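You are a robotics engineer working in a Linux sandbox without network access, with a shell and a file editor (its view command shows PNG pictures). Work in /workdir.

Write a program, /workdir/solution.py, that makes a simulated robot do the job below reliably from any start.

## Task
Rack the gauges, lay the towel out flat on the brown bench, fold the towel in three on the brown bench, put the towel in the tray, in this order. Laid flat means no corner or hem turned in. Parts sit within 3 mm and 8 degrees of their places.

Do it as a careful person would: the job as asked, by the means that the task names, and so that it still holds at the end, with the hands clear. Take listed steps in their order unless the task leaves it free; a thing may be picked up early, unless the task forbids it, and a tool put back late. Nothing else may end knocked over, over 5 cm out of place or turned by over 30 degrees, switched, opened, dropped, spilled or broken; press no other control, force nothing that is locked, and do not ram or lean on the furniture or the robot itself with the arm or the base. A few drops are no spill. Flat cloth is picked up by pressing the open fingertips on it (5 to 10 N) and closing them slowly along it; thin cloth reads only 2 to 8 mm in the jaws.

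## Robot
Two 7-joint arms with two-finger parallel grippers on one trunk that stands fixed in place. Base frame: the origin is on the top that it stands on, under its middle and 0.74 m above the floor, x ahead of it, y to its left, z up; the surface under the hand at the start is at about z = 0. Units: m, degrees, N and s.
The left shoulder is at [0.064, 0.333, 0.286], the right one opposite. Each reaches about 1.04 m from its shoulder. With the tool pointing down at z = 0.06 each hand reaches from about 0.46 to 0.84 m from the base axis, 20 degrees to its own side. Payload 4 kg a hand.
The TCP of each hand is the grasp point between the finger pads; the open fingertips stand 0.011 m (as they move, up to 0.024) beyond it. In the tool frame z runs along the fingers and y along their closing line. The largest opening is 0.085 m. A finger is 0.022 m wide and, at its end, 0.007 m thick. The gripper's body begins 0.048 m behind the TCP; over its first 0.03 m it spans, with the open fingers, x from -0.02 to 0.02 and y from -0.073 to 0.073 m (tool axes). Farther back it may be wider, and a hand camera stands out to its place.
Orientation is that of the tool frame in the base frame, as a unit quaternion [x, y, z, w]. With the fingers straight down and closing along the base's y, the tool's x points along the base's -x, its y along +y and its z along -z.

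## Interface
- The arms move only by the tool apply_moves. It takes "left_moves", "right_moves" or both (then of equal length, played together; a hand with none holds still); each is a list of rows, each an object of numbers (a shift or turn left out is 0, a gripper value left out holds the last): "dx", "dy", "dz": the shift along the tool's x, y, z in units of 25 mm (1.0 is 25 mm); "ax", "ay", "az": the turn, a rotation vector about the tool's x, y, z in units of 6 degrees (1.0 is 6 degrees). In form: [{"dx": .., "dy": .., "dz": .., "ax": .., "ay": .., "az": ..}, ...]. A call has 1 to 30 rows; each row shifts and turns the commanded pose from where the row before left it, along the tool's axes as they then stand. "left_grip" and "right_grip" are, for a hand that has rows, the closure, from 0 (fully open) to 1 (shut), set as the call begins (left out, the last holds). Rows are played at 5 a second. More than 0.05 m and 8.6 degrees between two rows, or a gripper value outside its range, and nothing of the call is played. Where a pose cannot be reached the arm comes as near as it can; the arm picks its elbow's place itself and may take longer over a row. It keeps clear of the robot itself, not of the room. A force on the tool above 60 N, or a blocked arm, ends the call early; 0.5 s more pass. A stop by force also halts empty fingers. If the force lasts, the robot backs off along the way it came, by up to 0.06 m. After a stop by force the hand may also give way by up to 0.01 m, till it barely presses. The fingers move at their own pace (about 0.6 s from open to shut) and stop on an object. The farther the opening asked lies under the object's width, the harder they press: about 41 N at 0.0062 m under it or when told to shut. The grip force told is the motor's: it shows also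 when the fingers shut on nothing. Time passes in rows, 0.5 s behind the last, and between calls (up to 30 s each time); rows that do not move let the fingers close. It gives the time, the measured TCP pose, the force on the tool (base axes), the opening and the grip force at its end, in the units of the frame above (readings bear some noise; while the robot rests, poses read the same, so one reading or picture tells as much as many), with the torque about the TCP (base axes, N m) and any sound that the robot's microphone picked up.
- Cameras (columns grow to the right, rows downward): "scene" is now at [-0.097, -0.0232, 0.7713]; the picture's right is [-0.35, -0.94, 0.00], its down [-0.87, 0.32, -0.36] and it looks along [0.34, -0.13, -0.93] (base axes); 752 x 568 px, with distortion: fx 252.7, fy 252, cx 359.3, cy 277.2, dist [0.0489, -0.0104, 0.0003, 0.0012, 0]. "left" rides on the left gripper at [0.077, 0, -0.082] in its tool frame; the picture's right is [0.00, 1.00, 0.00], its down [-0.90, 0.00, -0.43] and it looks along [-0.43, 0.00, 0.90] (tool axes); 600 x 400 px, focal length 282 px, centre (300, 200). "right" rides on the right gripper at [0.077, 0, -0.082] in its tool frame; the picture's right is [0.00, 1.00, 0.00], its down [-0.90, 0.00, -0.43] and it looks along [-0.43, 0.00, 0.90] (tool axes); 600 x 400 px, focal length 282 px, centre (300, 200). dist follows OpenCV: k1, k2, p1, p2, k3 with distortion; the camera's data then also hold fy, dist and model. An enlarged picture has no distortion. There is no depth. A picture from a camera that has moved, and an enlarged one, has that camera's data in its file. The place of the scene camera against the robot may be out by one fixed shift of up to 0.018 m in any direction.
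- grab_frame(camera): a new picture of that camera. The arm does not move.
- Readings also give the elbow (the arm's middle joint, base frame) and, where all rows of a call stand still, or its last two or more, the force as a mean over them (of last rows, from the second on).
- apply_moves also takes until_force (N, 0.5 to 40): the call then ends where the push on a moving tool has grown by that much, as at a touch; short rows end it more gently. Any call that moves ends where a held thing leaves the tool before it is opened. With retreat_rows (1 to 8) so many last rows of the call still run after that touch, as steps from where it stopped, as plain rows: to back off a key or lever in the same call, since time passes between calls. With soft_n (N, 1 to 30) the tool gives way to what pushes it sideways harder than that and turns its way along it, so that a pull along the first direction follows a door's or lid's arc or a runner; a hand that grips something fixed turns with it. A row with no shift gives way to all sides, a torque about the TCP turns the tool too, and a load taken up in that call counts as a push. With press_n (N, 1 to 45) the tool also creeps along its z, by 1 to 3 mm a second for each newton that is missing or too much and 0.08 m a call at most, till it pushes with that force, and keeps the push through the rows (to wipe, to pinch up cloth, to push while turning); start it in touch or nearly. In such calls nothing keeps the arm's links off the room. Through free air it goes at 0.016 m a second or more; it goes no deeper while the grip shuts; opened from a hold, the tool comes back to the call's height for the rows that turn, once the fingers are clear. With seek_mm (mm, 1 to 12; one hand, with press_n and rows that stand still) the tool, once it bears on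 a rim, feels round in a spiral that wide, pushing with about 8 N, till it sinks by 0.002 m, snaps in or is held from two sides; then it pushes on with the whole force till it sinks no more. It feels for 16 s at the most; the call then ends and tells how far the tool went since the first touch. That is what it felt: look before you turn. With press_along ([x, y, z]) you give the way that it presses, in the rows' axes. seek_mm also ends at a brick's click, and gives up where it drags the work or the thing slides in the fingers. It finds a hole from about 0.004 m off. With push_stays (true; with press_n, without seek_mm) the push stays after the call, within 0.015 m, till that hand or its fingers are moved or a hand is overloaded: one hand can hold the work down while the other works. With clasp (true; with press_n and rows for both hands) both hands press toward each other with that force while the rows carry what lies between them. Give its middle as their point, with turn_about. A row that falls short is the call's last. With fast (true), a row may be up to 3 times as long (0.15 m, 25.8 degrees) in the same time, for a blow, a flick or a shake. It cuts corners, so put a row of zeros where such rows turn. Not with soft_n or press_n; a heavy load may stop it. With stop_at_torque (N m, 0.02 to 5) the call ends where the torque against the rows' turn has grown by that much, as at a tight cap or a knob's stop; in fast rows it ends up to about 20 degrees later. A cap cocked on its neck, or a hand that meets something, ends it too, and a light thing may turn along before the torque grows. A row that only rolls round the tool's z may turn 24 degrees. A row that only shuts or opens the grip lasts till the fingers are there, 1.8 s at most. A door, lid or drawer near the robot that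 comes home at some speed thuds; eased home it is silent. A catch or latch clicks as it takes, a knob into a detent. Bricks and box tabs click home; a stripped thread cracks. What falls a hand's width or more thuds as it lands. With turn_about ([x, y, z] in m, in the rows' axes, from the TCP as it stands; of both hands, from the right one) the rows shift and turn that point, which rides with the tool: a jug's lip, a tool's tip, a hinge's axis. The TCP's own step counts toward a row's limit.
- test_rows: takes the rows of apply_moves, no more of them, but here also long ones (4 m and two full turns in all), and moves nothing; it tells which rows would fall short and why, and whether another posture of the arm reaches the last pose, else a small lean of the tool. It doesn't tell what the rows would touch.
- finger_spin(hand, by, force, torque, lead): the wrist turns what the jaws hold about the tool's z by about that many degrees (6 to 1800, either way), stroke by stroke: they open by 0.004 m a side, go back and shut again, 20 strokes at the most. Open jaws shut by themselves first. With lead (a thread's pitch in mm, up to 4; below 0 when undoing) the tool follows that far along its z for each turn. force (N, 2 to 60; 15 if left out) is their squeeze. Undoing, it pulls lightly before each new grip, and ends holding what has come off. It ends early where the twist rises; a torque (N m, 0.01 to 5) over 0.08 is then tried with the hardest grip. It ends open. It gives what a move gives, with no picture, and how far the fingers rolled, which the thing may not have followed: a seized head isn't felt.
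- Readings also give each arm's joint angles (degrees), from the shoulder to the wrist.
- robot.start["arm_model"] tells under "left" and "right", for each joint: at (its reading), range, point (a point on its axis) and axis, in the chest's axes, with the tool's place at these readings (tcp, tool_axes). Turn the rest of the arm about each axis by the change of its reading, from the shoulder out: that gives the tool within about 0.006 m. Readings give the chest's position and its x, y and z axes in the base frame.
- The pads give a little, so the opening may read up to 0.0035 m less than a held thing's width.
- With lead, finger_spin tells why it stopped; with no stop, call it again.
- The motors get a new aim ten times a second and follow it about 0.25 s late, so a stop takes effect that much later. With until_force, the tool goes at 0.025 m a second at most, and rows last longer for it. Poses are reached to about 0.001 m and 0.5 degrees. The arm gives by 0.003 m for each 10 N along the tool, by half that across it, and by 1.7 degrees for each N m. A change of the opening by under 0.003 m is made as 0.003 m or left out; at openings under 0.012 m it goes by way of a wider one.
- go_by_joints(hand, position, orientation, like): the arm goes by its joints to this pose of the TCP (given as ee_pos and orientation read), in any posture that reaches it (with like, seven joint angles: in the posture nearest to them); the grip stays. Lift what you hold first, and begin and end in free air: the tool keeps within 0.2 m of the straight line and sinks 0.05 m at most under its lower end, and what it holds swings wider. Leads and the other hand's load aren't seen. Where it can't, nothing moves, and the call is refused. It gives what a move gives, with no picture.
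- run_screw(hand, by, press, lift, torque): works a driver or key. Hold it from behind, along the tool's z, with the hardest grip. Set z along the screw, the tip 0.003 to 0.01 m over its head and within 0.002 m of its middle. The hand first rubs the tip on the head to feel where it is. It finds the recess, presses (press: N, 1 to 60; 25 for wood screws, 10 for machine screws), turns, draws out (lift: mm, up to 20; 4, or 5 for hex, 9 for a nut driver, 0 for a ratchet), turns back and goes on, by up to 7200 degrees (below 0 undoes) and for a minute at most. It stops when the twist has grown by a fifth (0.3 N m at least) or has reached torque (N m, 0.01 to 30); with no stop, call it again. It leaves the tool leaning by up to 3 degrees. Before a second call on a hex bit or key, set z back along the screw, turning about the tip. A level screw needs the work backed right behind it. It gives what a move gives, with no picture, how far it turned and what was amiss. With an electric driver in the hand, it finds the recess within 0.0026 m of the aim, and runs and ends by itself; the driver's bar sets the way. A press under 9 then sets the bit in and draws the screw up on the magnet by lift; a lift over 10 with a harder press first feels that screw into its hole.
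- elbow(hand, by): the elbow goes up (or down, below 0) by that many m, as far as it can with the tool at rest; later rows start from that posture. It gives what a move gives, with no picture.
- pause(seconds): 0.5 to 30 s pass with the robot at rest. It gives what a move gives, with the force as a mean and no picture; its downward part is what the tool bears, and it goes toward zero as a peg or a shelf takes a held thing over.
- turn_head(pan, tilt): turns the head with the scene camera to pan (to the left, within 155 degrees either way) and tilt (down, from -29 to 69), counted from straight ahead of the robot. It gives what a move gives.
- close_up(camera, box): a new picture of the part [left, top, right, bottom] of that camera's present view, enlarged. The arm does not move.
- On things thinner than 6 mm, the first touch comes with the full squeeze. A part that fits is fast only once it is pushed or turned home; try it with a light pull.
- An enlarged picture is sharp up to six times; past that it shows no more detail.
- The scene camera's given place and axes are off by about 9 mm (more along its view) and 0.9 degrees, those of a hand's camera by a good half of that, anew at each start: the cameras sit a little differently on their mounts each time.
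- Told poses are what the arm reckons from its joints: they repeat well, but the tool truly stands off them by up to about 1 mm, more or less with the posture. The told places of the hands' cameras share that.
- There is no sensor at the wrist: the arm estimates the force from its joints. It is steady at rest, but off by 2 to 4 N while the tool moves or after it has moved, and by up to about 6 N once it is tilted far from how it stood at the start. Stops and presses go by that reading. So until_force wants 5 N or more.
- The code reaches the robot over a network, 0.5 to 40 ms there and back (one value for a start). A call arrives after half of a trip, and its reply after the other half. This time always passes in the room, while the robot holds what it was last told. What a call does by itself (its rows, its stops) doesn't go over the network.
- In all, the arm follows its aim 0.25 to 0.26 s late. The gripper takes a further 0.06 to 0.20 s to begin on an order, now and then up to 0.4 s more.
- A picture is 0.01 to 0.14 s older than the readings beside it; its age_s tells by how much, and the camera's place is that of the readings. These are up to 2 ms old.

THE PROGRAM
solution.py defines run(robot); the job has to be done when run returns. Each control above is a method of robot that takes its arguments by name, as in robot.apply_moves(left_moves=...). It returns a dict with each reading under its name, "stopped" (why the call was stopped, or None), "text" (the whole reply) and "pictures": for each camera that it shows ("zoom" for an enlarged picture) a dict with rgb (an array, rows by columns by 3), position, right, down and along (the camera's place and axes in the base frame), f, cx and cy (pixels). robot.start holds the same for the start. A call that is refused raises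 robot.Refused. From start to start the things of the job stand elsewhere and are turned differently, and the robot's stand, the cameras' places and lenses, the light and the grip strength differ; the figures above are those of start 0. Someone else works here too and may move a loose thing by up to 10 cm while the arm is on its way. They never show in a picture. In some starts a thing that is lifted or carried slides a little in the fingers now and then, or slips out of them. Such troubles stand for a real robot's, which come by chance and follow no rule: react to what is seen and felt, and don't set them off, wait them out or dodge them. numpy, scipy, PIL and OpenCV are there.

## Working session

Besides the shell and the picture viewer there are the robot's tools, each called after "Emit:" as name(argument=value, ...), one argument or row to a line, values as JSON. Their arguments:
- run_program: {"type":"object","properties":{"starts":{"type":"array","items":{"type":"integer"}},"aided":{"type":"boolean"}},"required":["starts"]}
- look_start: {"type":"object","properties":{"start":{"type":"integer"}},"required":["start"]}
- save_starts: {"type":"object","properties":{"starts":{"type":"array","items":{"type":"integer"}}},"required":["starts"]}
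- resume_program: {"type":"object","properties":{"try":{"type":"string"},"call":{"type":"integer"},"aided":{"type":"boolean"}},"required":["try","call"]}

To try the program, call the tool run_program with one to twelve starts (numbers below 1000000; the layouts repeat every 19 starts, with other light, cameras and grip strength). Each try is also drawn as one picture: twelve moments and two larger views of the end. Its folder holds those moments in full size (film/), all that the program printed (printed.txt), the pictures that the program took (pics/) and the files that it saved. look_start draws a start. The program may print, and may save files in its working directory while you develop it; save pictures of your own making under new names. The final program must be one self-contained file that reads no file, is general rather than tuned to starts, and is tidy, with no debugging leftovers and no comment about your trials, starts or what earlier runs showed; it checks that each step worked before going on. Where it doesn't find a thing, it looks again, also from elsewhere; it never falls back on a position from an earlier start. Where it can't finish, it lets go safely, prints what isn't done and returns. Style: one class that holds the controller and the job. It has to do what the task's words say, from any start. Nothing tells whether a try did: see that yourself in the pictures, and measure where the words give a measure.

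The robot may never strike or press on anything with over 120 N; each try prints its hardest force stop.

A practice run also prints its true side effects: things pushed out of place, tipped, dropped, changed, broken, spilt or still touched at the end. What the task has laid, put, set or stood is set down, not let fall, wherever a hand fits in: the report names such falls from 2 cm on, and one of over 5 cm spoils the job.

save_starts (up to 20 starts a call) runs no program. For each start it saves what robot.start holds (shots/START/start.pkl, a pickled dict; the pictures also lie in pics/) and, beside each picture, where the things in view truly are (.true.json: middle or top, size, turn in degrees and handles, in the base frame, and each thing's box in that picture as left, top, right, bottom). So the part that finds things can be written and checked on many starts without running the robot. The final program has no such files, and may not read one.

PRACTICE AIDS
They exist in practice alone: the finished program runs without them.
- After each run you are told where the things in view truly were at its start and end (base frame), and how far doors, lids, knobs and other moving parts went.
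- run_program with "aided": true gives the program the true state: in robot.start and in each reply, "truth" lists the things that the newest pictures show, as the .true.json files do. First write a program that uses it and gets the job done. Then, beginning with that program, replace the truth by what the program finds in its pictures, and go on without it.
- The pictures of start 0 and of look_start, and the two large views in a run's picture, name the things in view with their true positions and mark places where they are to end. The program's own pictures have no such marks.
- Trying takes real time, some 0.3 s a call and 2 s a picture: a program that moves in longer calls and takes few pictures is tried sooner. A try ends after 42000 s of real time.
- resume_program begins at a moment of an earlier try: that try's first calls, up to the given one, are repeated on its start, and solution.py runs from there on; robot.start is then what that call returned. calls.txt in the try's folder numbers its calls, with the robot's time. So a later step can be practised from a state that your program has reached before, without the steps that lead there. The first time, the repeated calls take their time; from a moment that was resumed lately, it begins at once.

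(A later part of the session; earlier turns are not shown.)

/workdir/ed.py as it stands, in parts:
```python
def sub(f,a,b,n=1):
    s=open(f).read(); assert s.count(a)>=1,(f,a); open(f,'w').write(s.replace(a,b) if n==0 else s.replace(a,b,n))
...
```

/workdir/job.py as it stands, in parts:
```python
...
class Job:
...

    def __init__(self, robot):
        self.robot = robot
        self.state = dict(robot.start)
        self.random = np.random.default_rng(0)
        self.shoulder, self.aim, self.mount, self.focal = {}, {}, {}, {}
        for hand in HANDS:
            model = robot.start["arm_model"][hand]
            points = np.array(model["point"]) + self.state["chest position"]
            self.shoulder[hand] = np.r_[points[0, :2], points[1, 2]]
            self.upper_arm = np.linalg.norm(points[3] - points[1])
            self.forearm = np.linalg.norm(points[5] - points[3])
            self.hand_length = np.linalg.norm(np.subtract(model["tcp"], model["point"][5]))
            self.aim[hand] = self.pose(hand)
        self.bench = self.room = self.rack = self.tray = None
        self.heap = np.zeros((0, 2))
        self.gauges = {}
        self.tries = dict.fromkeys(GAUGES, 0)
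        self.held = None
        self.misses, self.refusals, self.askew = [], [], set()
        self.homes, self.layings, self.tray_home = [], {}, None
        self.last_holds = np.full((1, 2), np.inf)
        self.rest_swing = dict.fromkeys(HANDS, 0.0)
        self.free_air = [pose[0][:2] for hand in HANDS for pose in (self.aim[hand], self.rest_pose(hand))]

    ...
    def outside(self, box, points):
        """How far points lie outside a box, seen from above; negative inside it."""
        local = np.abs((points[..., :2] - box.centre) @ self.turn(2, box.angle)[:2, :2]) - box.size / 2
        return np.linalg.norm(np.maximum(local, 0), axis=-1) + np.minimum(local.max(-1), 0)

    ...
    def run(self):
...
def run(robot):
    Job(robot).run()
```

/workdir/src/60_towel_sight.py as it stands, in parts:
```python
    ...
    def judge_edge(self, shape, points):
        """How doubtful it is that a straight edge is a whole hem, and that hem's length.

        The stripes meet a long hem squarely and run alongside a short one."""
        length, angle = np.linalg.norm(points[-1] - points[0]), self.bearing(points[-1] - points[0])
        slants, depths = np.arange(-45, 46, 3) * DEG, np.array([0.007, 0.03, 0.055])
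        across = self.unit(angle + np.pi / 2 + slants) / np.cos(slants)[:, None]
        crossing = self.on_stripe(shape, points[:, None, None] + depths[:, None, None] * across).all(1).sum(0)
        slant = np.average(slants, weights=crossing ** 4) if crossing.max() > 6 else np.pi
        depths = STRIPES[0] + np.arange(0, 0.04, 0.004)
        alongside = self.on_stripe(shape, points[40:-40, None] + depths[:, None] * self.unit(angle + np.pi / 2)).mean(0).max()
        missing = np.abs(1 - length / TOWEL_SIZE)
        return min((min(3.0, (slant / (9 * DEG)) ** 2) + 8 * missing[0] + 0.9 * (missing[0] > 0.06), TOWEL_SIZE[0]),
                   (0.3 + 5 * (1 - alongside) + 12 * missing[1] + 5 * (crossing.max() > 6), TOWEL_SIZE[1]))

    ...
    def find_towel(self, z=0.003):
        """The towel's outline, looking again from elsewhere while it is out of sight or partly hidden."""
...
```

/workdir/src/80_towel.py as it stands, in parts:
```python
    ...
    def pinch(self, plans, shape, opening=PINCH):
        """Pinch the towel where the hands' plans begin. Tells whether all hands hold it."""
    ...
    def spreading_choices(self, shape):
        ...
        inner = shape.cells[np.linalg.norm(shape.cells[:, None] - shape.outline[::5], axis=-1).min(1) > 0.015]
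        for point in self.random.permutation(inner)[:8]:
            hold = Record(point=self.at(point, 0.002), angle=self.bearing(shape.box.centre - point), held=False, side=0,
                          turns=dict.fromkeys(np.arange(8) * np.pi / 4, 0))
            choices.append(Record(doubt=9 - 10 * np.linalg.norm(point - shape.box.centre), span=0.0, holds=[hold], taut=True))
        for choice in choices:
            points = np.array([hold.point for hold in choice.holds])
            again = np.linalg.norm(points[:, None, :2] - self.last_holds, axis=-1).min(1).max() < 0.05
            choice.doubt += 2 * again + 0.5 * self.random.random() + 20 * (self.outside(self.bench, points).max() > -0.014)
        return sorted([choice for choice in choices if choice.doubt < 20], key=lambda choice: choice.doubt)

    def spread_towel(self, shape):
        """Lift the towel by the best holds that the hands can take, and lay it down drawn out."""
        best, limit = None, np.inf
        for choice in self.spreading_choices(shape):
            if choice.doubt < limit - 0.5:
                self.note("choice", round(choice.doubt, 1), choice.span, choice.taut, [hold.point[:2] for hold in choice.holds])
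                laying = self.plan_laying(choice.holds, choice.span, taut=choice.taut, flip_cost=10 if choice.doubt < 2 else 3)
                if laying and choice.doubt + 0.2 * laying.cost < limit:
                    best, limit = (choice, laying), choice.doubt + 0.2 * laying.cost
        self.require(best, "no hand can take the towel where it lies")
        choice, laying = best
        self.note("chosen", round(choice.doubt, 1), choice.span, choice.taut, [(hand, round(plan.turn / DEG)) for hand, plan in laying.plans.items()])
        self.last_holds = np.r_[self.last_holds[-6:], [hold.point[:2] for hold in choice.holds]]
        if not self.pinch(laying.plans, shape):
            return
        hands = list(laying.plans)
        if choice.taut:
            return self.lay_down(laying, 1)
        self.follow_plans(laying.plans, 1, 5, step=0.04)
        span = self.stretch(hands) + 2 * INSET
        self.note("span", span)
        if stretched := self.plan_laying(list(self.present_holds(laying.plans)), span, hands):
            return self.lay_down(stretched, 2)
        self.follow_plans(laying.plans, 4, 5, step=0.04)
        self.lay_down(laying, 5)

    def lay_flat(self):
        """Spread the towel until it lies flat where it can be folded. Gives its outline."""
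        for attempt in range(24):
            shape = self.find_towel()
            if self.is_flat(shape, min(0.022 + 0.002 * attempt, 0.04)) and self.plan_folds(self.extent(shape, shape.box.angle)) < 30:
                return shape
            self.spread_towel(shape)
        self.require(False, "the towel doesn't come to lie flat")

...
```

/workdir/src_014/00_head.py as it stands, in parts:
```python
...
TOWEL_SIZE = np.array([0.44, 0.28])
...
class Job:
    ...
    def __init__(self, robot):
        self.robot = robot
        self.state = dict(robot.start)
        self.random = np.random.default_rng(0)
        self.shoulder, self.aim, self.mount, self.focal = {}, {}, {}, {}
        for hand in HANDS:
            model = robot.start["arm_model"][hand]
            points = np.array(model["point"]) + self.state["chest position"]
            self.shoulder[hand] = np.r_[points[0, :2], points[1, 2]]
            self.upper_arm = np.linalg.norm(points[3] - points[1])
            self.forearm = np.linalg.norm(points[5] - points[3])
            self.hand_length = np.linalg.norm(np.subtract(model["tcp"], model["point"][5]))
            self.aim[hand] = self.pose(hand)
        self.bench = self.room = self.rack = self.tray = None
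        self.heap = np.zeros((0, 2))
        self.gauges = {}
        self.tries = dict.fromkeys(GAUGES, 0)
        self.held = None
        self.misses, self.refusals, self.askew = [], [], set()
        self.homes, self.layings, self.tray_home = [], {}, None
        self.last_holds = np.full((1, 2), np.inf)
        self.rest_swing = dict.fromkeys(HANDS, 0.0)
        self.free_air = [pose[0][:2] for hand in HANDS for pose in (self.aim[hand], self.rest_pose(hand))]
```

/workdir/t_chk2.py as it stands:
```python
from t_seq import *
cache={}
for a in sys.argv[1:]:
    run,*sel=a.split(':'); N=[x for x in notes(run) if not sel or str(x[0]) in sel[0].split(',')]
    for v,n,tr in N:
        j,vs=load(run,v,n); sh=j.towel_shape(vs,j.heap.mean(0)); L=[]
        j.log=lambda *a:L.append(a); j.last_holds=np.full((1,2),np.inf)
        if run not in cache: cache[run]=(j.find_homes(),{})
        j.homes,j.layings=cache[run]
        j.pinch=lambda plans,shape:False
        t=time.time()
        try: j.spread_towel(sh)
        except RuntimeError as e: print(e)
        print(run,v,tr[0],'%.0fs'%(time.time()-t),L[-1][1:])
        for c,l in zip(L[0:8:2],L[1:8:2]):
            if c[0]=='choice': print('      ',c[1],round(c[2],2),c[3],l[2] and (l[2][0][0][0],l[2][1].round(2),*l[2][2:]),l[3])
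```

```bash
cd /workdir; python3 t_chk2.py 014/105:45,48 014/112:49 014/102:50; grep -h -e choice -e laying -e chosen runs/014_start112/log.txt | grep " v49\]" | sed 's/np.int64//g; s/array//g' | cut -c1-170; python3 t_seq.py 400 3 014/112:46,49,53
```

```text
014/105 45 0.85 20s (np.float64(2.4), np.float64(0.44), True, [('left', 270), ('right', 90)])
       1.0 0.28 True ('l', array([0.35, 0.04]), 135, 0.08, [-1, 1]) 22.4
       2.4 0.44 True ('l', array([0.35, 0.04]), -135, 0.08, [1, -1]) 1.9
014/105 48 0.84 8s (np.float64(2.0), np.float64(0.44), True, [('right', 90), ('left', 270)])
       1.2 0.28 True ('l', array([0.35, 0.04]), 135, 0.08, [-1, 1]) 22.4
       2.0 0.44 True ('r', array([0.35, 0.04]), 45, 0.08, [1, -1]) 2.0
014/112 49 0.75 23s (np.float64(5.3), 0.0, True, [('left', 315)])
       4.9 0.44 True ('l', array([0.35, 0.21]), 180, 0.08, [1, -1]) 9.1
       5.1 0.28 False ('l', array([0.31, 0.21]), 90, 0.035, [np.int64(1), np.int64(-1)]) 12.7
       5.3 0.0 True ('l', array([0.33, 0.22]), 90, 0.08, [0]) 6.2
       5.7 0.44 True ('l', array([0.35, 0.21]), 180, 0.08, [1, -1]) 9.6
014/102 50 0.87 18s (np.float64(1.5), np.float64(0.44), True, [('right', 270), ('left', 90)])
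       1.2 0.28 True None 50
       1.5 0.44 True ('r', array([ 0.29, -0.08]), -15, 0.08, [1, -1]) 4.0
[398s w1902 c191 v49] choice 3.7 0.44 True [([0.4265, 0.4566]), ([0.2473, 0.3547])]
[398s w1906 c191 v49] laying 0.44 (['left', 'right'], ([0.35, 0.21]), 180, 0.08, [1, -1]) 9.2
[398s w1906 c191 v49] choice 4.6 0.44 True [([0.2325, 0.0383]), ([0.3713, 0.1592])]
[398s w1909 c191 v49] laying 0.44 (['left', 'right'], ([0.35, 0.21]), 180, 0.08, [1, -1]) 9.7
[398s w1909 c191 v49] chosen 3.7 0.44 True [('left', 0), ('right', 0)]
```

View /workdir/v/sheet.png

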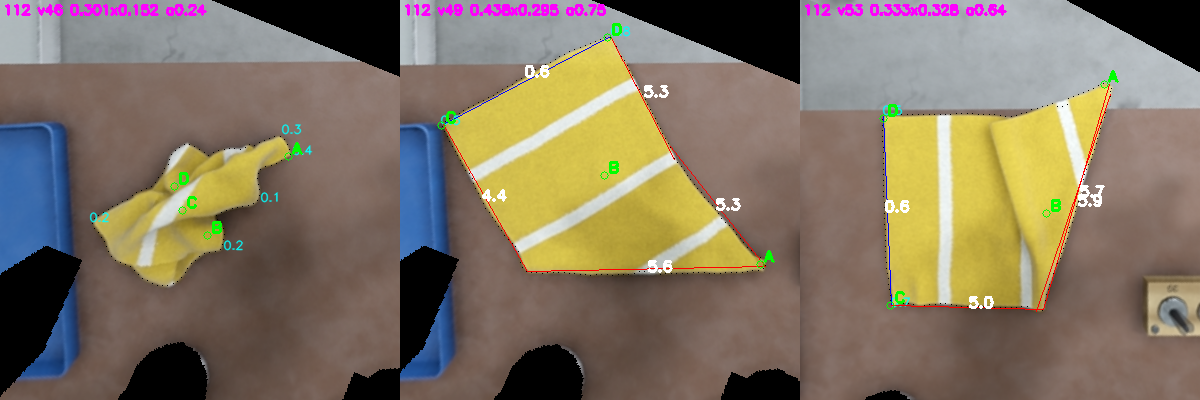

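```bash
cd /workdir; python3 - <<'EOF'
from ed import *
f='src/60_towel_sight.py'
sub(f,'8 * missing[0] + 0.9 * (missing[0] > 0.06)','max(8 * missing[0], 1.8 * (missing[0] > 0.06))')
f='src/80_towel.py'
sub(f,'''            choice.doubt += 2 * again + 0.5 * self.random.random() + 20 * (self.outside(self.bench, points).max() > -0.014)
''','''            choice.doubt += 2 * again + self.in_vain.count((choice.span, choice.taut)) + 0.5 * self.random.random()
            choice.doubt += 20 * (self.outside(self.bench, points).max() > -0.014)
''')
sub(f,'''        if not self.pinch(laying.plans, shape):
            return
        hands = list(laying.plans)
''','''        if not self.pinch(laying.plans, shape):
            return
        self.in_vain.append((choice.span, choice.taut))
        hands = list(laying.plans)
''')
sub(f,'''        for attempt in range(24):
            shape = self.find_towel()
''','''        area = 0.0
        for attempt in range(24):
            shape = self.find_towel()
            if abs(shape.area - area) > 0.04 * TOWEL_SIZE.prod():
                area, self.in_vain = shape.area, []
''')
f='src/00_head.py'
sub(f,'''        self.last_holds = np.full((1, 2), np.inf)
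''','''        self.last_holds, self.in_vain = np.full((1, 2), np.inf), []
''')
EOF
./build.sh; cat build.sh wrapper.py; cat src/50_gauges.py
```

```text
#!/bin/bash
cd /workdir; cat src/*.py > job.py; python3 -c "import job"
import sys; sys.path.insert(0,'/workdir')
from dev import *
def run(robot):
    j=Dev(robot); j.run(); j.log('done')

    # ------------------------------------------------------------------ racking the gauges

    def hole(self, name):
        """Where the end of a racked gauge's plug belongs."""
        return self.at(self.rack.centre, HOLE_FLOOR) + self.turn(2, self.rack.angle) @ [HOLES[name], HOLE_LINE, 0]

    def racked(self):
        return {name for name, gauge in self.gauges.items()
                if name not in self.askew and gauge.axis[2] == 1 and np.linalg.norm(gauge.base - self.hole(name)) < 0.009}

    def obstacles(self, without=None):
        """Balls that cover the rack, the tray's rim and the gauges, without the tray or the gauge of that name."""
        balls = [[*(gauge.base + along * gauge.axis), radius] for name, gauge in self.gauges.items() if name != without
                 for along, radius in ((0.006, GAUGES[name] / 2), (0.025, 0.008), (0.039, 0.008), (0.053, 0.008))]
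        for box, z, radius, count in ((self.rack, -0.003, 0.02, 12), (self.tray, TRAY_HEIGHT - 0.007, 0.007, 24)):
            if box and without is not box:
                rim = self.laid(self.rectangle(box.size - 1.4 * radius, z, count=count), np.array([[*box.centre, box.angle]]))
                balls += [[*point, radius] for point in rim[0, :, 0]]
        return np.array(balls)

    def in_heap(self, gauge):
        return bool((np.linalg.norm(self.heap - gauge.base[:2], axis=1) < 0.022).any())

    def grips(self, gauge):
        """Poses in which the fingers can shut on a gauge's handle, one row of headings for each tilt."""
        if gauge.axis[2] > 0.8:
            headings, tilts = np.meshgrid(HEADINGS, np.array([0, 12, -12, 24, -24, 34, -34, 44, -42]) * DEG)
            return np.broadcast_to(gauge.base + (0.06 if self.in_heap(gauge) else 0.05) * gauge.axis,
                                   tilts.shape + (3,)), self.attitude(headings, tilts)
        tilts = np.tile(np.array([0, 15, 30, 40, 50, 60, -15, -30, -40])[:, None], 2) * DEG
        rotations = self.attitude(self.bearing(gauge.axis) + np.array([0, np.pi]), tilts)
        corner = TIP * rotations[..., 2] - 0.011 * np.sign(tilts)[..., None] * rotations[..., 0]
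        middle = gauge.base + 0.04 * gauge.axis
        floor = RACK_HEIGHT * (self.outside(self.rack, middle) < 0.015)
        positions = self.at(middle, max(floor + 0.0015, middle[2] - 0.012)) - corner
        return positions.reshape(-1, 1, 3), rotations.reshape(-1, 1, 3, 3)

    def end_grips(self, gauge):
        """Poses in which the fingers can shut on the two ends of a lying gauge."""
        turns, tilts, asides = np.array(list(product((-90, 90), (0, -20, 20, -35, 35), (0, -0.006, 0.006)))).T
        heading, middle = self.bearing(gauge.axis), self.ends(gauge).mean(0)
        rotations = self.attitude(heading + turns * DEG, tilts * DEG)
        level = RACK_HEIGHT * (self.outside(self.rack, middle) < 0) + 0.011 * np.abs(np.sin(tilts * DEG))
        return self.at(middle[:2] + np.outer(asides, self.unit(heading + np.pi / 2)), level) - TIP * rotations[..., 2], rotations

    def hover(self, position):
        return self.at(position, np.maximum(position[..., 2] + 0.05, TRAVEL_HEIGHT))

    def grip_cost(self, hand, name, positions, rotations, opening):
        obstacles, other = self.obstacles(name), self.rest_pose(OTHER[hand])
        return (self.strain(hand, positions, rotations, opening, obstacles, other)
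                + 0.5 * self.strain(hand, self.hover(positions), rotations, opening, obstacles, other))

    def accessible(self, hand, pose):
        """Whether a hand can get from its rest to above a pose."""
        return self.route(hand, self.rest_pose(hand), (self.hover(pose[0]), pose[1]), self.rest_pose(OTHER[hand]))[1] < 0.006

    def plan_placing(self, hand, name, pose, gauge, goal, limit=50):
        """The cost and the best pose for putting a gauge, which the hand holds as it does at pose, on a goal.

        A gauge that isn't to stand is laid with its handle toward the shoulder, from where it is easy to take."""
        base, axis = (gauge.base - pose[0]) @ pose[1], gauge.axis @ pose[1]
        headings, tilt = HEADINGS, np.arctan2(axis[0], -axis[2])
        if not goal.standing:
            headings = self.bearing(goal.place - self.shoulder[hand]) + np.pi * (tilt > 0) + np.linspace(-0.4, 0.4, 5)
            tilt -= np.copysign(np.pi / 2, tilt)
        rotations = self.attitude(headings, tilt)
        positions = goal.place + (not goal.standing) * GAUGES[name] / 2 * UP - rotations @ base
        way = np.abs(self.posture(hand, positions, rotations) - self.posture(hand, *pose)).max(-1)
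        cost = self.grip_cost(hand, name, positions, rotations, 0.032) + 0.25 * way + 1.5 * abs(tilt)
        for index in np.argsort(cost)[:6]:
            if cost[index] < limit and abs(tilt) < 65 * DEG:
                start, end = (self.hover(pose[0]), pose[1]), (self.hover(positions[index]), rotations[index])
                stops, lack = self.route(hand, start, end, self.rest_pose(OTHER[hand]))
                if lack < 0.008:
                    return cost[index] + 100 * lack + len(stops) - 1, (positions[index], rotations[index])
        return np.inf, None

    def plan_carry(self, name, gauge, goal):
        """The hand and its best pose for taking a gauge that is to go to a goal, or None."""
        options, (positions, rotations) = [], self.grips(gauge)
        for hand in HANDS:
            cost = self.grip_cost(hand, name, positions, rotations, 0.038)
            cost += 0.15 * np.abs(self.posture(hand, positions, rotations) - self.posture(hand, *self.aim[hand])).max(-1)
            cost += min(self.tries[name], 3) * self.random.random(cost.shape)
            for side in (rotations[..., 0], rotations[..., 1], -rotations[..., 1]):
                beside = positions + 0.022 * side
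                cost += 0.15 * (np.linalg.norm(beside[..., None, :2] - self.heap, axis=-1) < 0.016).sum(-1)
            options += [(cost[row, column], hand, (positions[row, column], rotations[row, column]))
                        for row, column in enumerate(cost.argmin(1))]
        best, limit = None, 50
        for cost, hand, pose in sorted(options, key=lambda option: option[0]):
            total = cost + self.plan_placing(hand, name, pose, gauge, goal, limit - cost)[0] if cost < limit else np.inf
            if total < limit and self.accessible(hand, pose):
                best, limit = (hand, pose), total
        return best

    def room_at(self, name, places):
        """How much room a gauge would have at these places on the bench."""
        things = np.concatenate([self.obstacles(name), self.fixed_balls(), np.c_[self.heap, 0 * self.heap]])
        return np.minimum(self.gap(np.c_[places, np.zeros(len(places))][:, None], things), self.free_space(places))

    def goals(self, name, lying):
        """Where a gauge may go, the best first: its hole, or in passing a roomy spot from where that can be reached."""
        home = Record(place=self.hole(name), standing=True, final=True)
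        yield home
        places = self.at(self.bench_places(20), 0.0)
        reach = np.abs([np.linalg.norm(places[:, :2] - self.shoulder[hand][:2], axis=1) - 0.47 for hand in HANDS])
        places = places[np.argsort(reach.min(0) + 0.5 * reach.max(0) - 8 * np.minimum(self.room_at(name, places), 0.08))[:10]]
        for place in places:
            if self.plan_carry(name, Record(base=place, axis=UP), home):
                yield Record(place=place, standing=True, final=False)
        for place in places if lying else []:
            yield Record(place=place, standing=False, final=False)

    def approach_gauge(self, name, hand, pose, opening):
        """Go above a pose and look for the gauge there, first as a whole and then closely.

        Tells whether it is still loose and where it was taken to be."""
        expected = self.gauges.pop(name)
        gauge = (self.reach({hand: (self.hover(pose[0]), pose[1])}, opening)
                 and self.find_gauge([self.picture(hand)], name, self.grid_around(expected.base, 0.14)))
        if gauge:
            gauge = self.fit_gauge([self.close_look(hand, self.ends(gauge)[:, None] + 0.025 * self.shell())], name, gauge, 0.002)
        self.note("seen", gauge)
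        if not gauge or gauge.score < 0.3:
            self.misses.append((name, expected.base[:2]))
        if not gauge or gauge.score < 0.14:
            return False
        self.gauges[name] = gauge
        return name not in self.racked() and np.linalg.norm(gauge.base - expected.base) < 0.015 and gauge.axis @ expected.axis > 0.97

    def shut_at(self, hand, pose, opening=None):
        """Go down to a pose and shut the fingers, unless something is in the way."""
        self.follow({hand: [(pose[0] + 0.05 * UP, pose[1])]}, opening=opening)
        self.follow({hand: [pose]}, until_force=8)
        if self.pose(hand)[0][2] < pose[0][2] + 0.006:
            self.hold([hand], opening=0.0)
        self.note("gripped", self.width(hand), self.pose(hand)[0] - pose[0], self.force(hand), self.state[hand + "_grasp_force"])

    def free_gauge(self, name):
        """Take a lying gauge that is hemmed in by its two ends, and lay it down nearby where there is more room."""
        (positions, rotations), middle = self.end_grips(self.gauges[name]), self.ends(self.gauges[name]).mean(0)
        ways, options = self.at(np.concatenate([reach * self.unit(HEADINGS) for reach in (0.08, 0.13)]), 0.0), []
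        cramped = 100 * np.maximum(0, 0.07 - self.room_at(name, self.at(middle + ways, 0.0)))
        for hand in HANDS:
            cost = self.grip_cost(hand, name, positions, rotations, 0.068) + self.random.random(len(positions))
            best = cost.argmin()
            onward = cramped + self.grip_cost(hand, name, positions[best] + ways, np.tile(rotations[best], (len(ways), 1, 1)), 0.068)
            options.append((cost[best] + onward.min(), hand, best, ways[onward.argmin()]))
        cost, hand, best, way = min(options, key=lambda option: option[0])
        self.note("free", name, round(cost, 1), hand, best, way)
        if cost > 50:
            del self.gauges[name]
        elif self.approach_gauge(name, hand, (positions[best], rotations[best]), 0.076):
            gauge, rotation = self.gauges[name], rotations[best]
            position = self.end_grips(gauge)[0][best]
            self.shut_at(hand, (position, rotation))
            if abs(self.width(hand) - GAUGE_HEIGHT) < 0.006:
                self.rise([hand], step=0.015)
                self.follow({hand: [(self.hover(position + way), rotation), (position + way + 0.02 * UP, rotation)]}, step=0.025)
                self.shift([hand], -0.045 * UP, until_force=8)
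                gauge.base = gauge.base + self.aim[hand][0] - position
            self.hold([hand], 2, opening=0.076)
            self.rise([hand])

    def holds_gauge(self, hand):
        return abs(self.width(hand) - 2 * HANDLE_RADIUS) < 0.004

    def take_gauge(self, name, hand, pose):
        """Look at a gauge once more, grip it and lift it. Tells whether the hand now holds it."""
        self.note("take", name, hand, self.posture(hand, *pose) / DEG, np.arcsin(pose[1][2, 0]) / DEG)
        if not self.approach_gauge(name, hand, pose, 0.038):
            return False
        gauge = self.gauges[name]
        self.tries[name] += 1
        positions, rotations = (array.reshape(-1, *array.shape[2:]) for array in self.grips(gauge))
        best = (rotations * pose[1]).sum((1, 2)).argmax()
        rotation, narrow = rotations[best], self.in_heap(gauge) and gauge.axis[2] == 1
        self.shut_at(hand, (positions[best], rotation), 0.021 if narrow else None)
        if self.holds_gauge(hand):
            self.held = (gauge.base - self.aim[hand][0]) @ rotation, gauge.axis @ rotation
            with_cloth = narrow and self.width(hand) > 2 * HANDLE_RADIUS + 0.001
            self.slip_out(hand, name)
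            if with_cloth:
                self.follow({hand: [(self.aim[hand][0] - 0.008 * UP, rotation)]}, until_force=6)
                self.gauges[name] = Record(base=self.at(self.in_hand(hand).base, 0.0), axis=UP)
            else:
                self.rise([hand], step=0.015)
                if self.holds_gauge(hand):
                    return True
        self.hold([hand], opening=0.038)
        self.rise([hand])
        return False

    def slip_out(self, hand, name):
        """Draw a gauge sideways from under the towel, so that it doesn't lift a fold."""
        gauge = self.gauges[name]
        if self.in_heap(gauge):
            ways = 0.035 * self.at(self.unit(HEADINGS), 0.0) + 0.004 * UP
            covered = (np.linalg.norm((gauge.base + ways)[:, None, :2] - self.heap, axis=-1) < 0.03).sum(1)
            plugs = np.c_[gauge.base + ways, np.full(len(ways), GAUGES[name] / 2)][:, None]
            cost = (0.2 * covered + 50 * (self.gap(plugs, self.obstacles(name)) < 0.005)
                    + self.grip_cost(hand, name, self.aim[hand][0] + ways, np.tile(self.aim[hand][1], (len(ways), 1, 1)), 0.02))
            if cost.min() < 50:
                self.shift([hand], ways[cost.argmin()], step=0.01)

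    def in_hand(self, hand):
        position, rotation = self.aim[hand]
        return Record(base=position + rotation @ self.held[0], axis=rotation @ self.held[1])

    def measure_held(self, hand, name, view):
        """Find the gauge between the fingers, where it may have slid or swung. Tells by what angle it has."""
        position, rotation = self.pose(hand)
        start = np.r_[self.held[0] + 0.04 * self.held[1], np.arctan2(self.held[1][0], -self.held[1][2])]

        def held(trials):
            axis = np.stack([np.sin(trials[:, 3]), 0 * trials[:, 3], -np.cos(trials[:, 3])], -1)
            return trials[:, :3] - 0.04 * axis, axis

        def score(trials, reach):
            base, axis = held(trials)
            outline = self.gauge_outline(name, position + base @ rotation.T, axis @ rotation.T, view, True)
            return self.edge_score(view, outline, reach, False)

        fit, quality = self.search(score, start, [0.002, 0.0007, 0.003, 0.06], 0.0015, 200)
        base, axis = held(np.array([start, fit]))
        rays = base[:, None] + np.array([[0], [GAUGE_HEIGHT]]) * axis[:, None] - CAMERA_PLACE
        shifts = np.diff(np.arctan2(rays[..., 0], rays[..., 2]), axis=0) * np.linalg.norm(rays[0], axis=-1)
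        self.note("held", base[1] - base[0], shifts, round(fit[3] - start[3], 3), round(quality, 2), 1)
        if quality < 0.48 or np.abs(shifts).max() < 0.0025:
            return 0.0
        self.held = base[1] * [1, 0, 1], axis[1]
        return abs(fit[3] - start[3])

    def look_past_gauge(self, hand, goal):
        gauge = self.in_hand(hand)
        points = np.array([goal + 0.015 * UP, gauge.base, gauge.base + 0.04 * gauge.axis])
        return self.close_look(hand, points[:, None] + 0.035 * self.shell(), 1.0)

    def sight_hole(self, name, view):
        """Correct the rack's place by a picture from right over a gauge's hole."""
        outline = self.rack_outline() - [HOLES[name], HOLE_LINE, 0]
        fit, score = self.fit_outline([view], lambda trials: self.laid(outline, trials),
                                      [*self.hole(name)[:2], self.rack.angle], [0.003, 0.003, 0.01], 0.002)
        self.note("hole", fit[:2] - self.hole(name)[:2], round(score, 2))
        self.rack.centre = self.rack.centre + fit[:2] - self.hole(name)[:2]

    def put_gauge(self, hand, name, goal):
        """Put the held gauge down on a goal and let go. Tells whether it was let go."""
        _, pose = self.plan_placing(hand, name, self.aim[hand], self.in_hand(hand), goal)
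        if not (pose and self.travel({hand: (self.hover(pose[0]), pose[1])}) and self.holds_gauge(hand)):
            return False
        view, rotation = self.look_past_gauge(hand, goal.place), pose[1]
        if self.measure_held(hand, name, view) > 3.5 * DEG:
            return False
        if goal.final:
            self.sight_hole(name, view)
        base = self.hole(name) if goal.final else goal.place + (not goal.standing) * GAUGES[name] / 2 * UP
        position = base - rotation @ self.held[0]
        if self.follow({hand: [(position + 0.07 * UP, rotation), (position + 0.03 * UP, rotation)]}):
            self.follow({hand: [(position - 0.016 * UP, rotation)]}, until_force=10)
        self.note("down", self.pose(hand)[0] - position, self.force(hand), self.state["stopped"])
        if goal.final and self.holds_gauge(hand) and self.in_hand(hand).base[2] > base[2] + 0.006:
            self.hold([hand], 2, press_n=9, seek_mm=5, press_along=(-UP @ rotation).tolist())
            self.note("seek", self.pose(hand)[0] - position, self.force(hand), self.state["stopped"])
        down = self.holds_gauge(hand) and self.in_hand(hand).base[2] < base[2] + (0.006 if goal.final else 0.028)
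        if down:
            self.gauges[name] = Record(base=base, axis=UP if goal.standing else self.in_hand(hand).axis)
            self.hold([hand], opening=0.032)
        self.rise([hand], step=0.025)
        return down

    def check_seated(self, hand, name):
        """Look closely at a gauge that was let go in its hole. Unless it stands squarely there, it is to be taken again."""
        hole = self.hole(name)
        view = self.close_look(hand, hole + 0.03 * UP + 0.04 * self.shell())

        def score(trials, reach):
            return self.edge_score(view, self.gauge_outline(name, self.at(trials, HOLE_FLOOR), UP, view), reach, False)

        fit, quality = self.search(score, hole[:2], [0.002, 0.002], 0.0015, 80)
        self.note("seated?", name, fit - hole[:2], round(quality, 2))
        if (quality < 0.27 or np.linalg.norm(fit - hole[:2]) > 0.004) and self.tries[name] < 6:
            self.askew.add(name)

    def rack_gauge(self, name):
        """One attempt at taking a gauge to its hole, or to a spot from where that can be done."""
        gauge = self.gauges[name]
        lying = gauge.axis[2] < 0.8
        plans = ((self.plan_carry(name, gauge, goal), goal) for goal in self.goals(name, lying))
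        plan, planned = next((pair for pair in plans if pair[0]), (None, None))
        self.note("plan", name, planned)
        if not plan:
            self.misses.append((name, gauge.base[:2]))
            if lying:
                self.free_gauge(name)
            else:
                del self.gauges[name]
        taken = plan and self.take_gauge(name, *plan)
        self.askew.discard(name)
        if not taken:
            return
        hand = plan[0]
        for goal in chain([planned] * 2, self.goals(name, lying)):
            if self.put_gauge(hand, name, goal):
                if goal.final:
                    self.check_seated(hand, name)
                return
            if not self.holds_gauge(hand):
                self.gauges = {other: self.gauges[other] for other in self.racked() - {name}}
                return
        self.require(False, f"the {name} gauge can't be put down anywhere")

    def rack_gauges(self):
        """Rack the gauges: first those whose holes are hemmed in by the robot, last those that the towel touches."""
        def rank(name):
            nearest = np.linalg.norm(self.fixed_balls()[:, :3] - self.hole(name), axis=1).min()
            return self.missed(name, self.gauges[name].base), self.in_heap(self.gauges[name]), nearest

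        idle_surveys = 0
        for _ in range(45):
            if loose := set(self.gauges) - self.racked():
                self.rack_gauge(min(sorted(loose), key=rank))
            elif len(self.racked()) == len(GAUGES) or idle_surveys == 3:
                break
            else:
                self.survey()
                idle_surveys += set(self.gauges) == self.racked()
        self.require(len(self.racked()) == len(GAUGES), "not racked: " + ", ".join(sorted(set(GAUGES) - self.racked())))
        self.note("gauges done")

    @staticmethod
    def require(condition, reason):
        if not condition:
            raise RuntimeError(reason)

    def note(self, *words):
        pass
```

```bash
cd /workdir; cat > make.py <<'EOF'
"""job.py -> final.py: drops the development notes and checks the result for leftovers."""
import ast,re
src=open('job.py').read(); lines=src.split('\n'); drop=set()
for n in ast.walk(ast.parse(src)):
    if isinstance(n,ast.Expr) and isinstance(n.value,ast.Call) and getattr(n.value.func,'attr','')=='note' or isinstance(n,ast.FunctionDef) and n.name=='note':
        drop|=set(range(n.lineno,n.end_lineno+1))
s='\n'.join(l for i,l in enumerate(lines,1) if i not in drop)
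s=re.sub(r'\n{3,}(?=    )','\n\n',s); s=re.sub(r'(?<=[^\n])\n(?=    # ----)','\n\n',s); s=re.sub(r'\n+def run\(robot\)','\n\n\ndef run(robot)',s); s=s.rstrip()+'\n'
open('final.py','w').write(s); t=ast.parse(s)
names={n.id for n in ast.walk(t) if isinstance(n,ast.Name) and isinstance(n.ctx,ast.Load)}
attrs={n.attr for n in ast.walk(t) if isinstance(n,ast.Attribute) and isinstance(n.ctx,ast.Load)}
for n in t.body:
    if isinstance(n,ast.Assign):
        for x in ast.walk(n.targets[0]):
            if isinstance(x,ast.Name) and x.id not in names: print('unused constant',x.id)
    if isinstance(n,(ast.Import,ast.ImportFrom)):
        for a in n.names:
            if (a.asname or a.name) not in names: print('unused import',a.name)
for f in ast.walk(t):
    if isinstance(f,ast.FunctionDef):
        if f.name not in attrs|names and f.name!='__init__': print('unused function',f.name)
        used={n.id for n in ast.walk(f) if isinstance(n,ast.Name) and isinstance(n.ctx,ast.Load)}
        for x in {n.id for n in ast.walk(f) if isinstance(n,ast.Name) and isinstance(n.ctx,ast.Store)}|{a.arg for a in f.args.args}:
            if x not in used and x!='_': print('unused',f.name,x)
    if isinstance(f,ast.Attribute) and isinstance(f.ctx,ast.Store) and f.attr not in attrs: print('unused attribute',f.attr)
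    if isinstance(f,ast.Call) and getattr(f.func,'id','')=='Record':
        for k in f.keywords:
            if k.arg and k.arg not in attrs: print('unused field',k.arg)
L=s.split('\n'); print(len(L),'lines; over 120/125/130:',[sum(len(l)>w for l in L) for w in (120,125,130)])
EOF
python3 make.py; python3 -c "import black" 2>&1 | tail -1; python3 -c "import yapf" 2>&1 | tail -1; awk 'length>120{print NR": "$0}' final.py | head -150
```

```text
unused function force
unused function ground
unused sight_hole score
unused drag_tray score
unused fold_end cost
unused stow_towel cost
unused attempt self
unused field tips
unused field squaring
unused field long
2001 lines; over 120/125/130: [72, 33, 8]
ModuleNotFoundError: No module named 'black'
ModuleNotFoundError: No module named 'yapf'
29:              ((0.0103, 0.001, 0.0084), (0.0103, 0.006, 0.0084), 8), ((0.0107, 0.002, -0.0271), (0.0107, 0.006, -0.0271), 6),
53:            "white": (-99, 399, -1, 0.22, 1.1, 9), "orange": (14, 34, 0.55, 2, 0.7, 9), "black": (-99, 399, -1, 0.2, -1, 1.0),
54:            "steel": (-99, 399, -1, 0.18, 0.6, 9), "brown": (10, 31, 0.14, 0.62, 0.1, 1.7), "wood": (32, 48, 0.24, 0.57, 1.1, 9),
220:         """The cost of poses: it grows near joint limits, the robot, things and the bench's edge, and is over 50 in them."""
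229:         refused = sum((np.linalg.norm((position - place)[..., :2], axis=-1) < 0.04) & ((rotation * axes).sum((-1, -2)) > 2.75)
311:         """A way by the joints between two poses in free air: its stops, and how much nearer than wanted it gets to harm."""
315:             way = np.array([np.interp(np.linspace(0, 1, stops + 2), np.linspace(0, 1, len(way)), angles) for angles in way.T]).T
358:         """Take hands to their goals in free air, and a hand without one out of the way. Tells whether they got there."""
471:         return cv2.warpPerspective(image, view.matrix @ plane, grid.shape[::-1], flags=cv2.INTER_LINEAR | cv2.WARP_INVERSE_MAP)
498:             first, second = (cv2.remap(view.blurred[reach], side, None, cv2.INTER_LINEAR, borderMode=cv2.BORDER_REPLICATE)
558:         positions = self.at(self.shoulder[hand][:2] + radii[:, None] * self.unit(swing), height) - rotations @ CAMERA_PLACE
598:         points = strokes.reshape(-1, 3) @ np.swapaxes(self.turn(2, trials[:, 2]), -1, -2) + self.at(trials, 0.0)[:, None]
602:         """The bench's outline from a picture that shows it as a whole: all that has the tint of the top before the robot."""
667:         return cv2.remap(image, np.atleast_3d(pixels).reshape(len(pixels), -1, 2), None, cv2.INTER_LINEAR).reshape(pixels.shape[:-1])
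707:         return np.minimum(1, 1.8 * match / (seen + 0.2)) * (1 - doubt + doubt * np.minimum(1, 2.5 * steel / (seen + 0.2)))
795:         likeness = both.sum() > 3000 and max(np.corrcoef(patterns[0][both], np.roll(patterns[1], shift, (0, 1))[both])[0, 1]
800:         """Take this outline for the bench. A wall may stand at each edge, unless there is known to be free air beyond it."""
876:                 if name not in self.askew and gauge.axis[2] == 1 and np.linalg.norm(gauge.base - self.hole(name)) < 0.009}
884:                 rim = self.laid(self.rectangle(box.size - 1.4 * radius, z, count=count), np.array([[*box.centre, box.angle]]))
911:         return self.at(middle[:2] + np.outer(asides, self.unit(heading + np.pi / 2)), level) - TIP * rotations[..., 2], rotations
923:         return self.route(hand, self.rest_pose(hand), (self.hover(pose[0]), pose[1]), self.rest_pose(OTHER[hand]))[1] < 0.006
951:             cost += 0.15 * np.abs(self.posture(hand, positions, rotations) - self.posture(hand, *self.aim[hand])).max(-1)
976:         places = places[np.argsort(reach.min(0) + 0.5 * reach.max(0) - 8 * np.minimum(self.room_at(name, places), 0.08))[:10]]
991:             gauge = self.fit_gauge([self.close_look(hand, self.ends(gauge)[:, None] + 0.025 * self.shell())], name, gauge, 0.002)
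997:         return name not in self.racked() and np.linalg.norm(gauge.base - expected.base) < 0.015 and gauge.axis @ expected.axis > 0.97
1014:             onward = cramped + self.grip_cost(hand, name, positions[best] + ways, np.tile(rotations[best], (len(ways), 1, 1)), 0.068)
1025:                 self.follow({hand: [(self.hover(position + way), rotation), (position + way + 0.02 * UP, rotation)]}, step=0.025)
1067:                     + self.grip_cost(hand, name, self.aim[hand][0] + ways, np.tile(self.aim[hand][1], (len(ways), 1, 1)), 0.02))
1134:         """Look closely at a gauge that was let go in its hole. Unless it stands squarely there, it is to be taken again."""
1207:         white = self.mosaic(views, "stripe", z, grid) * (between | (self.outside(self.bench, places) < -0.004) & off_rack)
1216:         line = np.array([np.interp(np.arange(lengths[-1]), lengths, column, period=lengths[-1]) for column in smooth.T]).T
1220:         return Record(outline=outline, inward=inward, seen=seen > 0, box=self.box_around(outline), grid=grid, white=white, z=z,
1225:         return ndimage.map_coordinates(shape.white, np.moveaxis((points - shape.grid.origin) / shape.grid.cell, -1, 0), order=1) > 0.45
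1252:         bends = np.sort([np.linalg.norm(line - bend, axis=1).argmin() for bend in cv2.approxPolyDP(np.float32(line), 0.002, True)])
1259:             if length > 0.2 and np.abs(offsets).max() < 0.005 + 0.02 * length and np.abs(offsets[[20, -21]]).max() < 0.007:
1262:                 if not any(other is not points and (first - start) % len(line) + len(points) <= len(other) for start, other in spans)]
1274:         alongside = self.on_stripe(shape, points[40:-40, None] + depths[:, None] * self.unit(angle + np.pi / 2)).mean(0).max()
1280:         """The box whose sides fit an outline best, with its length near this angle, and how far its corners are from that."""
1290:         corners = shape.box.centre + np.linalg.solve(pairs[..., :2], pairs[..., 2:])[..., 0] @ self.turn(2, angle)[:2, :2].T
1376:             if any(np.linalg.norm(grip.points - self.shoulder[hand], axis=1).max() > 0.98 for hand, grip in shares.items()):
1407:         return np.minimum(self.free_space(outline, for_tray).min(1), self.free_space(centres, for_tray) - 0.3 * size.min())
1412:         centres = centres[(self.free_space(centres) > size.min() / 2) & (centres[:, 0] > 0.2) & (np.abs(centres[:, 1]) < 0.35)]
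1437:             grips.append(Record(points=self.at(start + arc[:, :1] * along, arc[:, 1] + 0.002), angles=np.full(4, box.angle),
1449:         homes = [box for box in self.places_for(TOWEL_SIZE) if 0 <= self.wrap(box.angle - self.bench.angle + 0.1) < np.pi]
1484:                 grips = [Record(points=self.laying_way(box, side)[[0, 2, 3, 5]], angles=np.full(4, box.angle), held=False,
1485:                                 turns={0.0: 0, np.pi: 0, np.pi / 2: 2, -np.pi / 2: 2}) for side in ((-1, 1) if span else (0,))]
1568:         """The cheapest way to slide the tray to a goal, straight or round one corner, and the hand's pose on its rim."""
1584:         base = 2000 * lack.min() + tilts ** 2 + (10 * np.abs(arms @ (legs[:, ::-1] * [1, -1]).T) - 2 * arms @ legs.T).sum(-1)
1587:             cost = base + 0.6 * sum(self.grip_cost(hand, self.tray, positions + offset, rotations, RIM_GRIP) for offset in offsets)
1589:             plans.append(Record(cost=cost[best], hand=hand, position=positions[best], rotation=rotations[best], offsets=offsets))
1625:         """Slide the tray to where a cost, reckoned with the tray there, is least. Tells whether there is such a place."""
1644:             self.move_tray(lambda: min([box.cost for box in self.places_for(TOWEL_SIZE + [0.06, 0.0])], default=np.inf), 0.04)
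1659:             if np.linalg.norm(self.placed(hand, self.posture(hand, *self.pose(hand)))[2] - self.state[hand + "_elbow"]) > 0.08:
1679:         old = old[self.sample(view, self.morph(view.free, cv2.MORPH_ERODE, 12).astype(np.uint8), self.at(old, shape.z)) > 0]
1695:         if not self.reach({hand: (self.hover(plan.poses[0][0]), plan.poses[1][0]) for hand, plan in plans.items()}, opening):
1699:         self.follow({hand: [(plan.poses[0][0] + 0.03 * UP, plan.poses[1][0])] for hand, plan in plans.items()}, step=0.04)
1711:         """Where to take two hands so that each can go its way by up to reach: their shift, and how far they can then go."""
1716:         cost = sum(self.strain(hand, *poses[hand], 0.02, self.obstacles(), poses[OTHER[hand]]) for hand in ways).cumsum(1)
1739:             yield Record(point=point, angle=angle, turns={closing - angle: 0}, held=True, side=plan.grip.side * (len(plans) - 1))
1762:             apart = np.diff([plan.poses[0] + TIP * plan.poses[1][..., 2] for plan in plans.values()], axis=0)[0] * [1, 1, 0]
1792:         """Ways to lift the towel for spreading it, the most promising first: by an edge, two corners, one or any point."""
1796:             usable = points[self.free_space(points + INSET * self.unit(self.bearing(points[-1] - points[0]) + np.pi / 2)) > 0.016]
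1822:             choices.append(Record(doubt=9 - 10 * np.linalg.norm(point - shape.box.centre), span=0.0, holds=[hold], taut=True))
1835:                 laying = self.plan_laying(choice.holds, choice.span, taut=choice.taut, flip_cost=10 if choice.doubt < 2 else 3)
1861:             if self.is_flat(shape, min(0.022 + 0.002 * attempt, 0.04)) and self.plan_folds(self.extent(shape, shape.box.angle)) < 30:
1867:         """Fold the towel's back end, as seen along this angle, forward by a share of its length. Gives its new outline."""
1883:         return (np.abs(box.size - TOWEL_SIZE * [thirds / 3, 1]) < [0.028, 0.03]).all() and box.skew < 0.04 and box.gap < 0.03
1899:         """The cost and the plans for laying the folded towel in the tray, by so many hands on the side at this angle."""
1902:         back, height = np.array([[hang + 0.008, hang + 0.075], [hang + 0.008, hang + 0.012], [hang - 0.035, hang - 0.015],
1907:                 middles = np.r_[lift, self.at(self.tray.centre + np.outer(front - back, self.unit(box.angle + swing)), height)]
1918:         Both hands take it where all three layers end, once the tray is slid into their reach; else one takes a short side."""
1988:                  "lay the towel flat, fold it and put it in the tray": self.put_towel_away, "check the rack": self.check_rack}
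```

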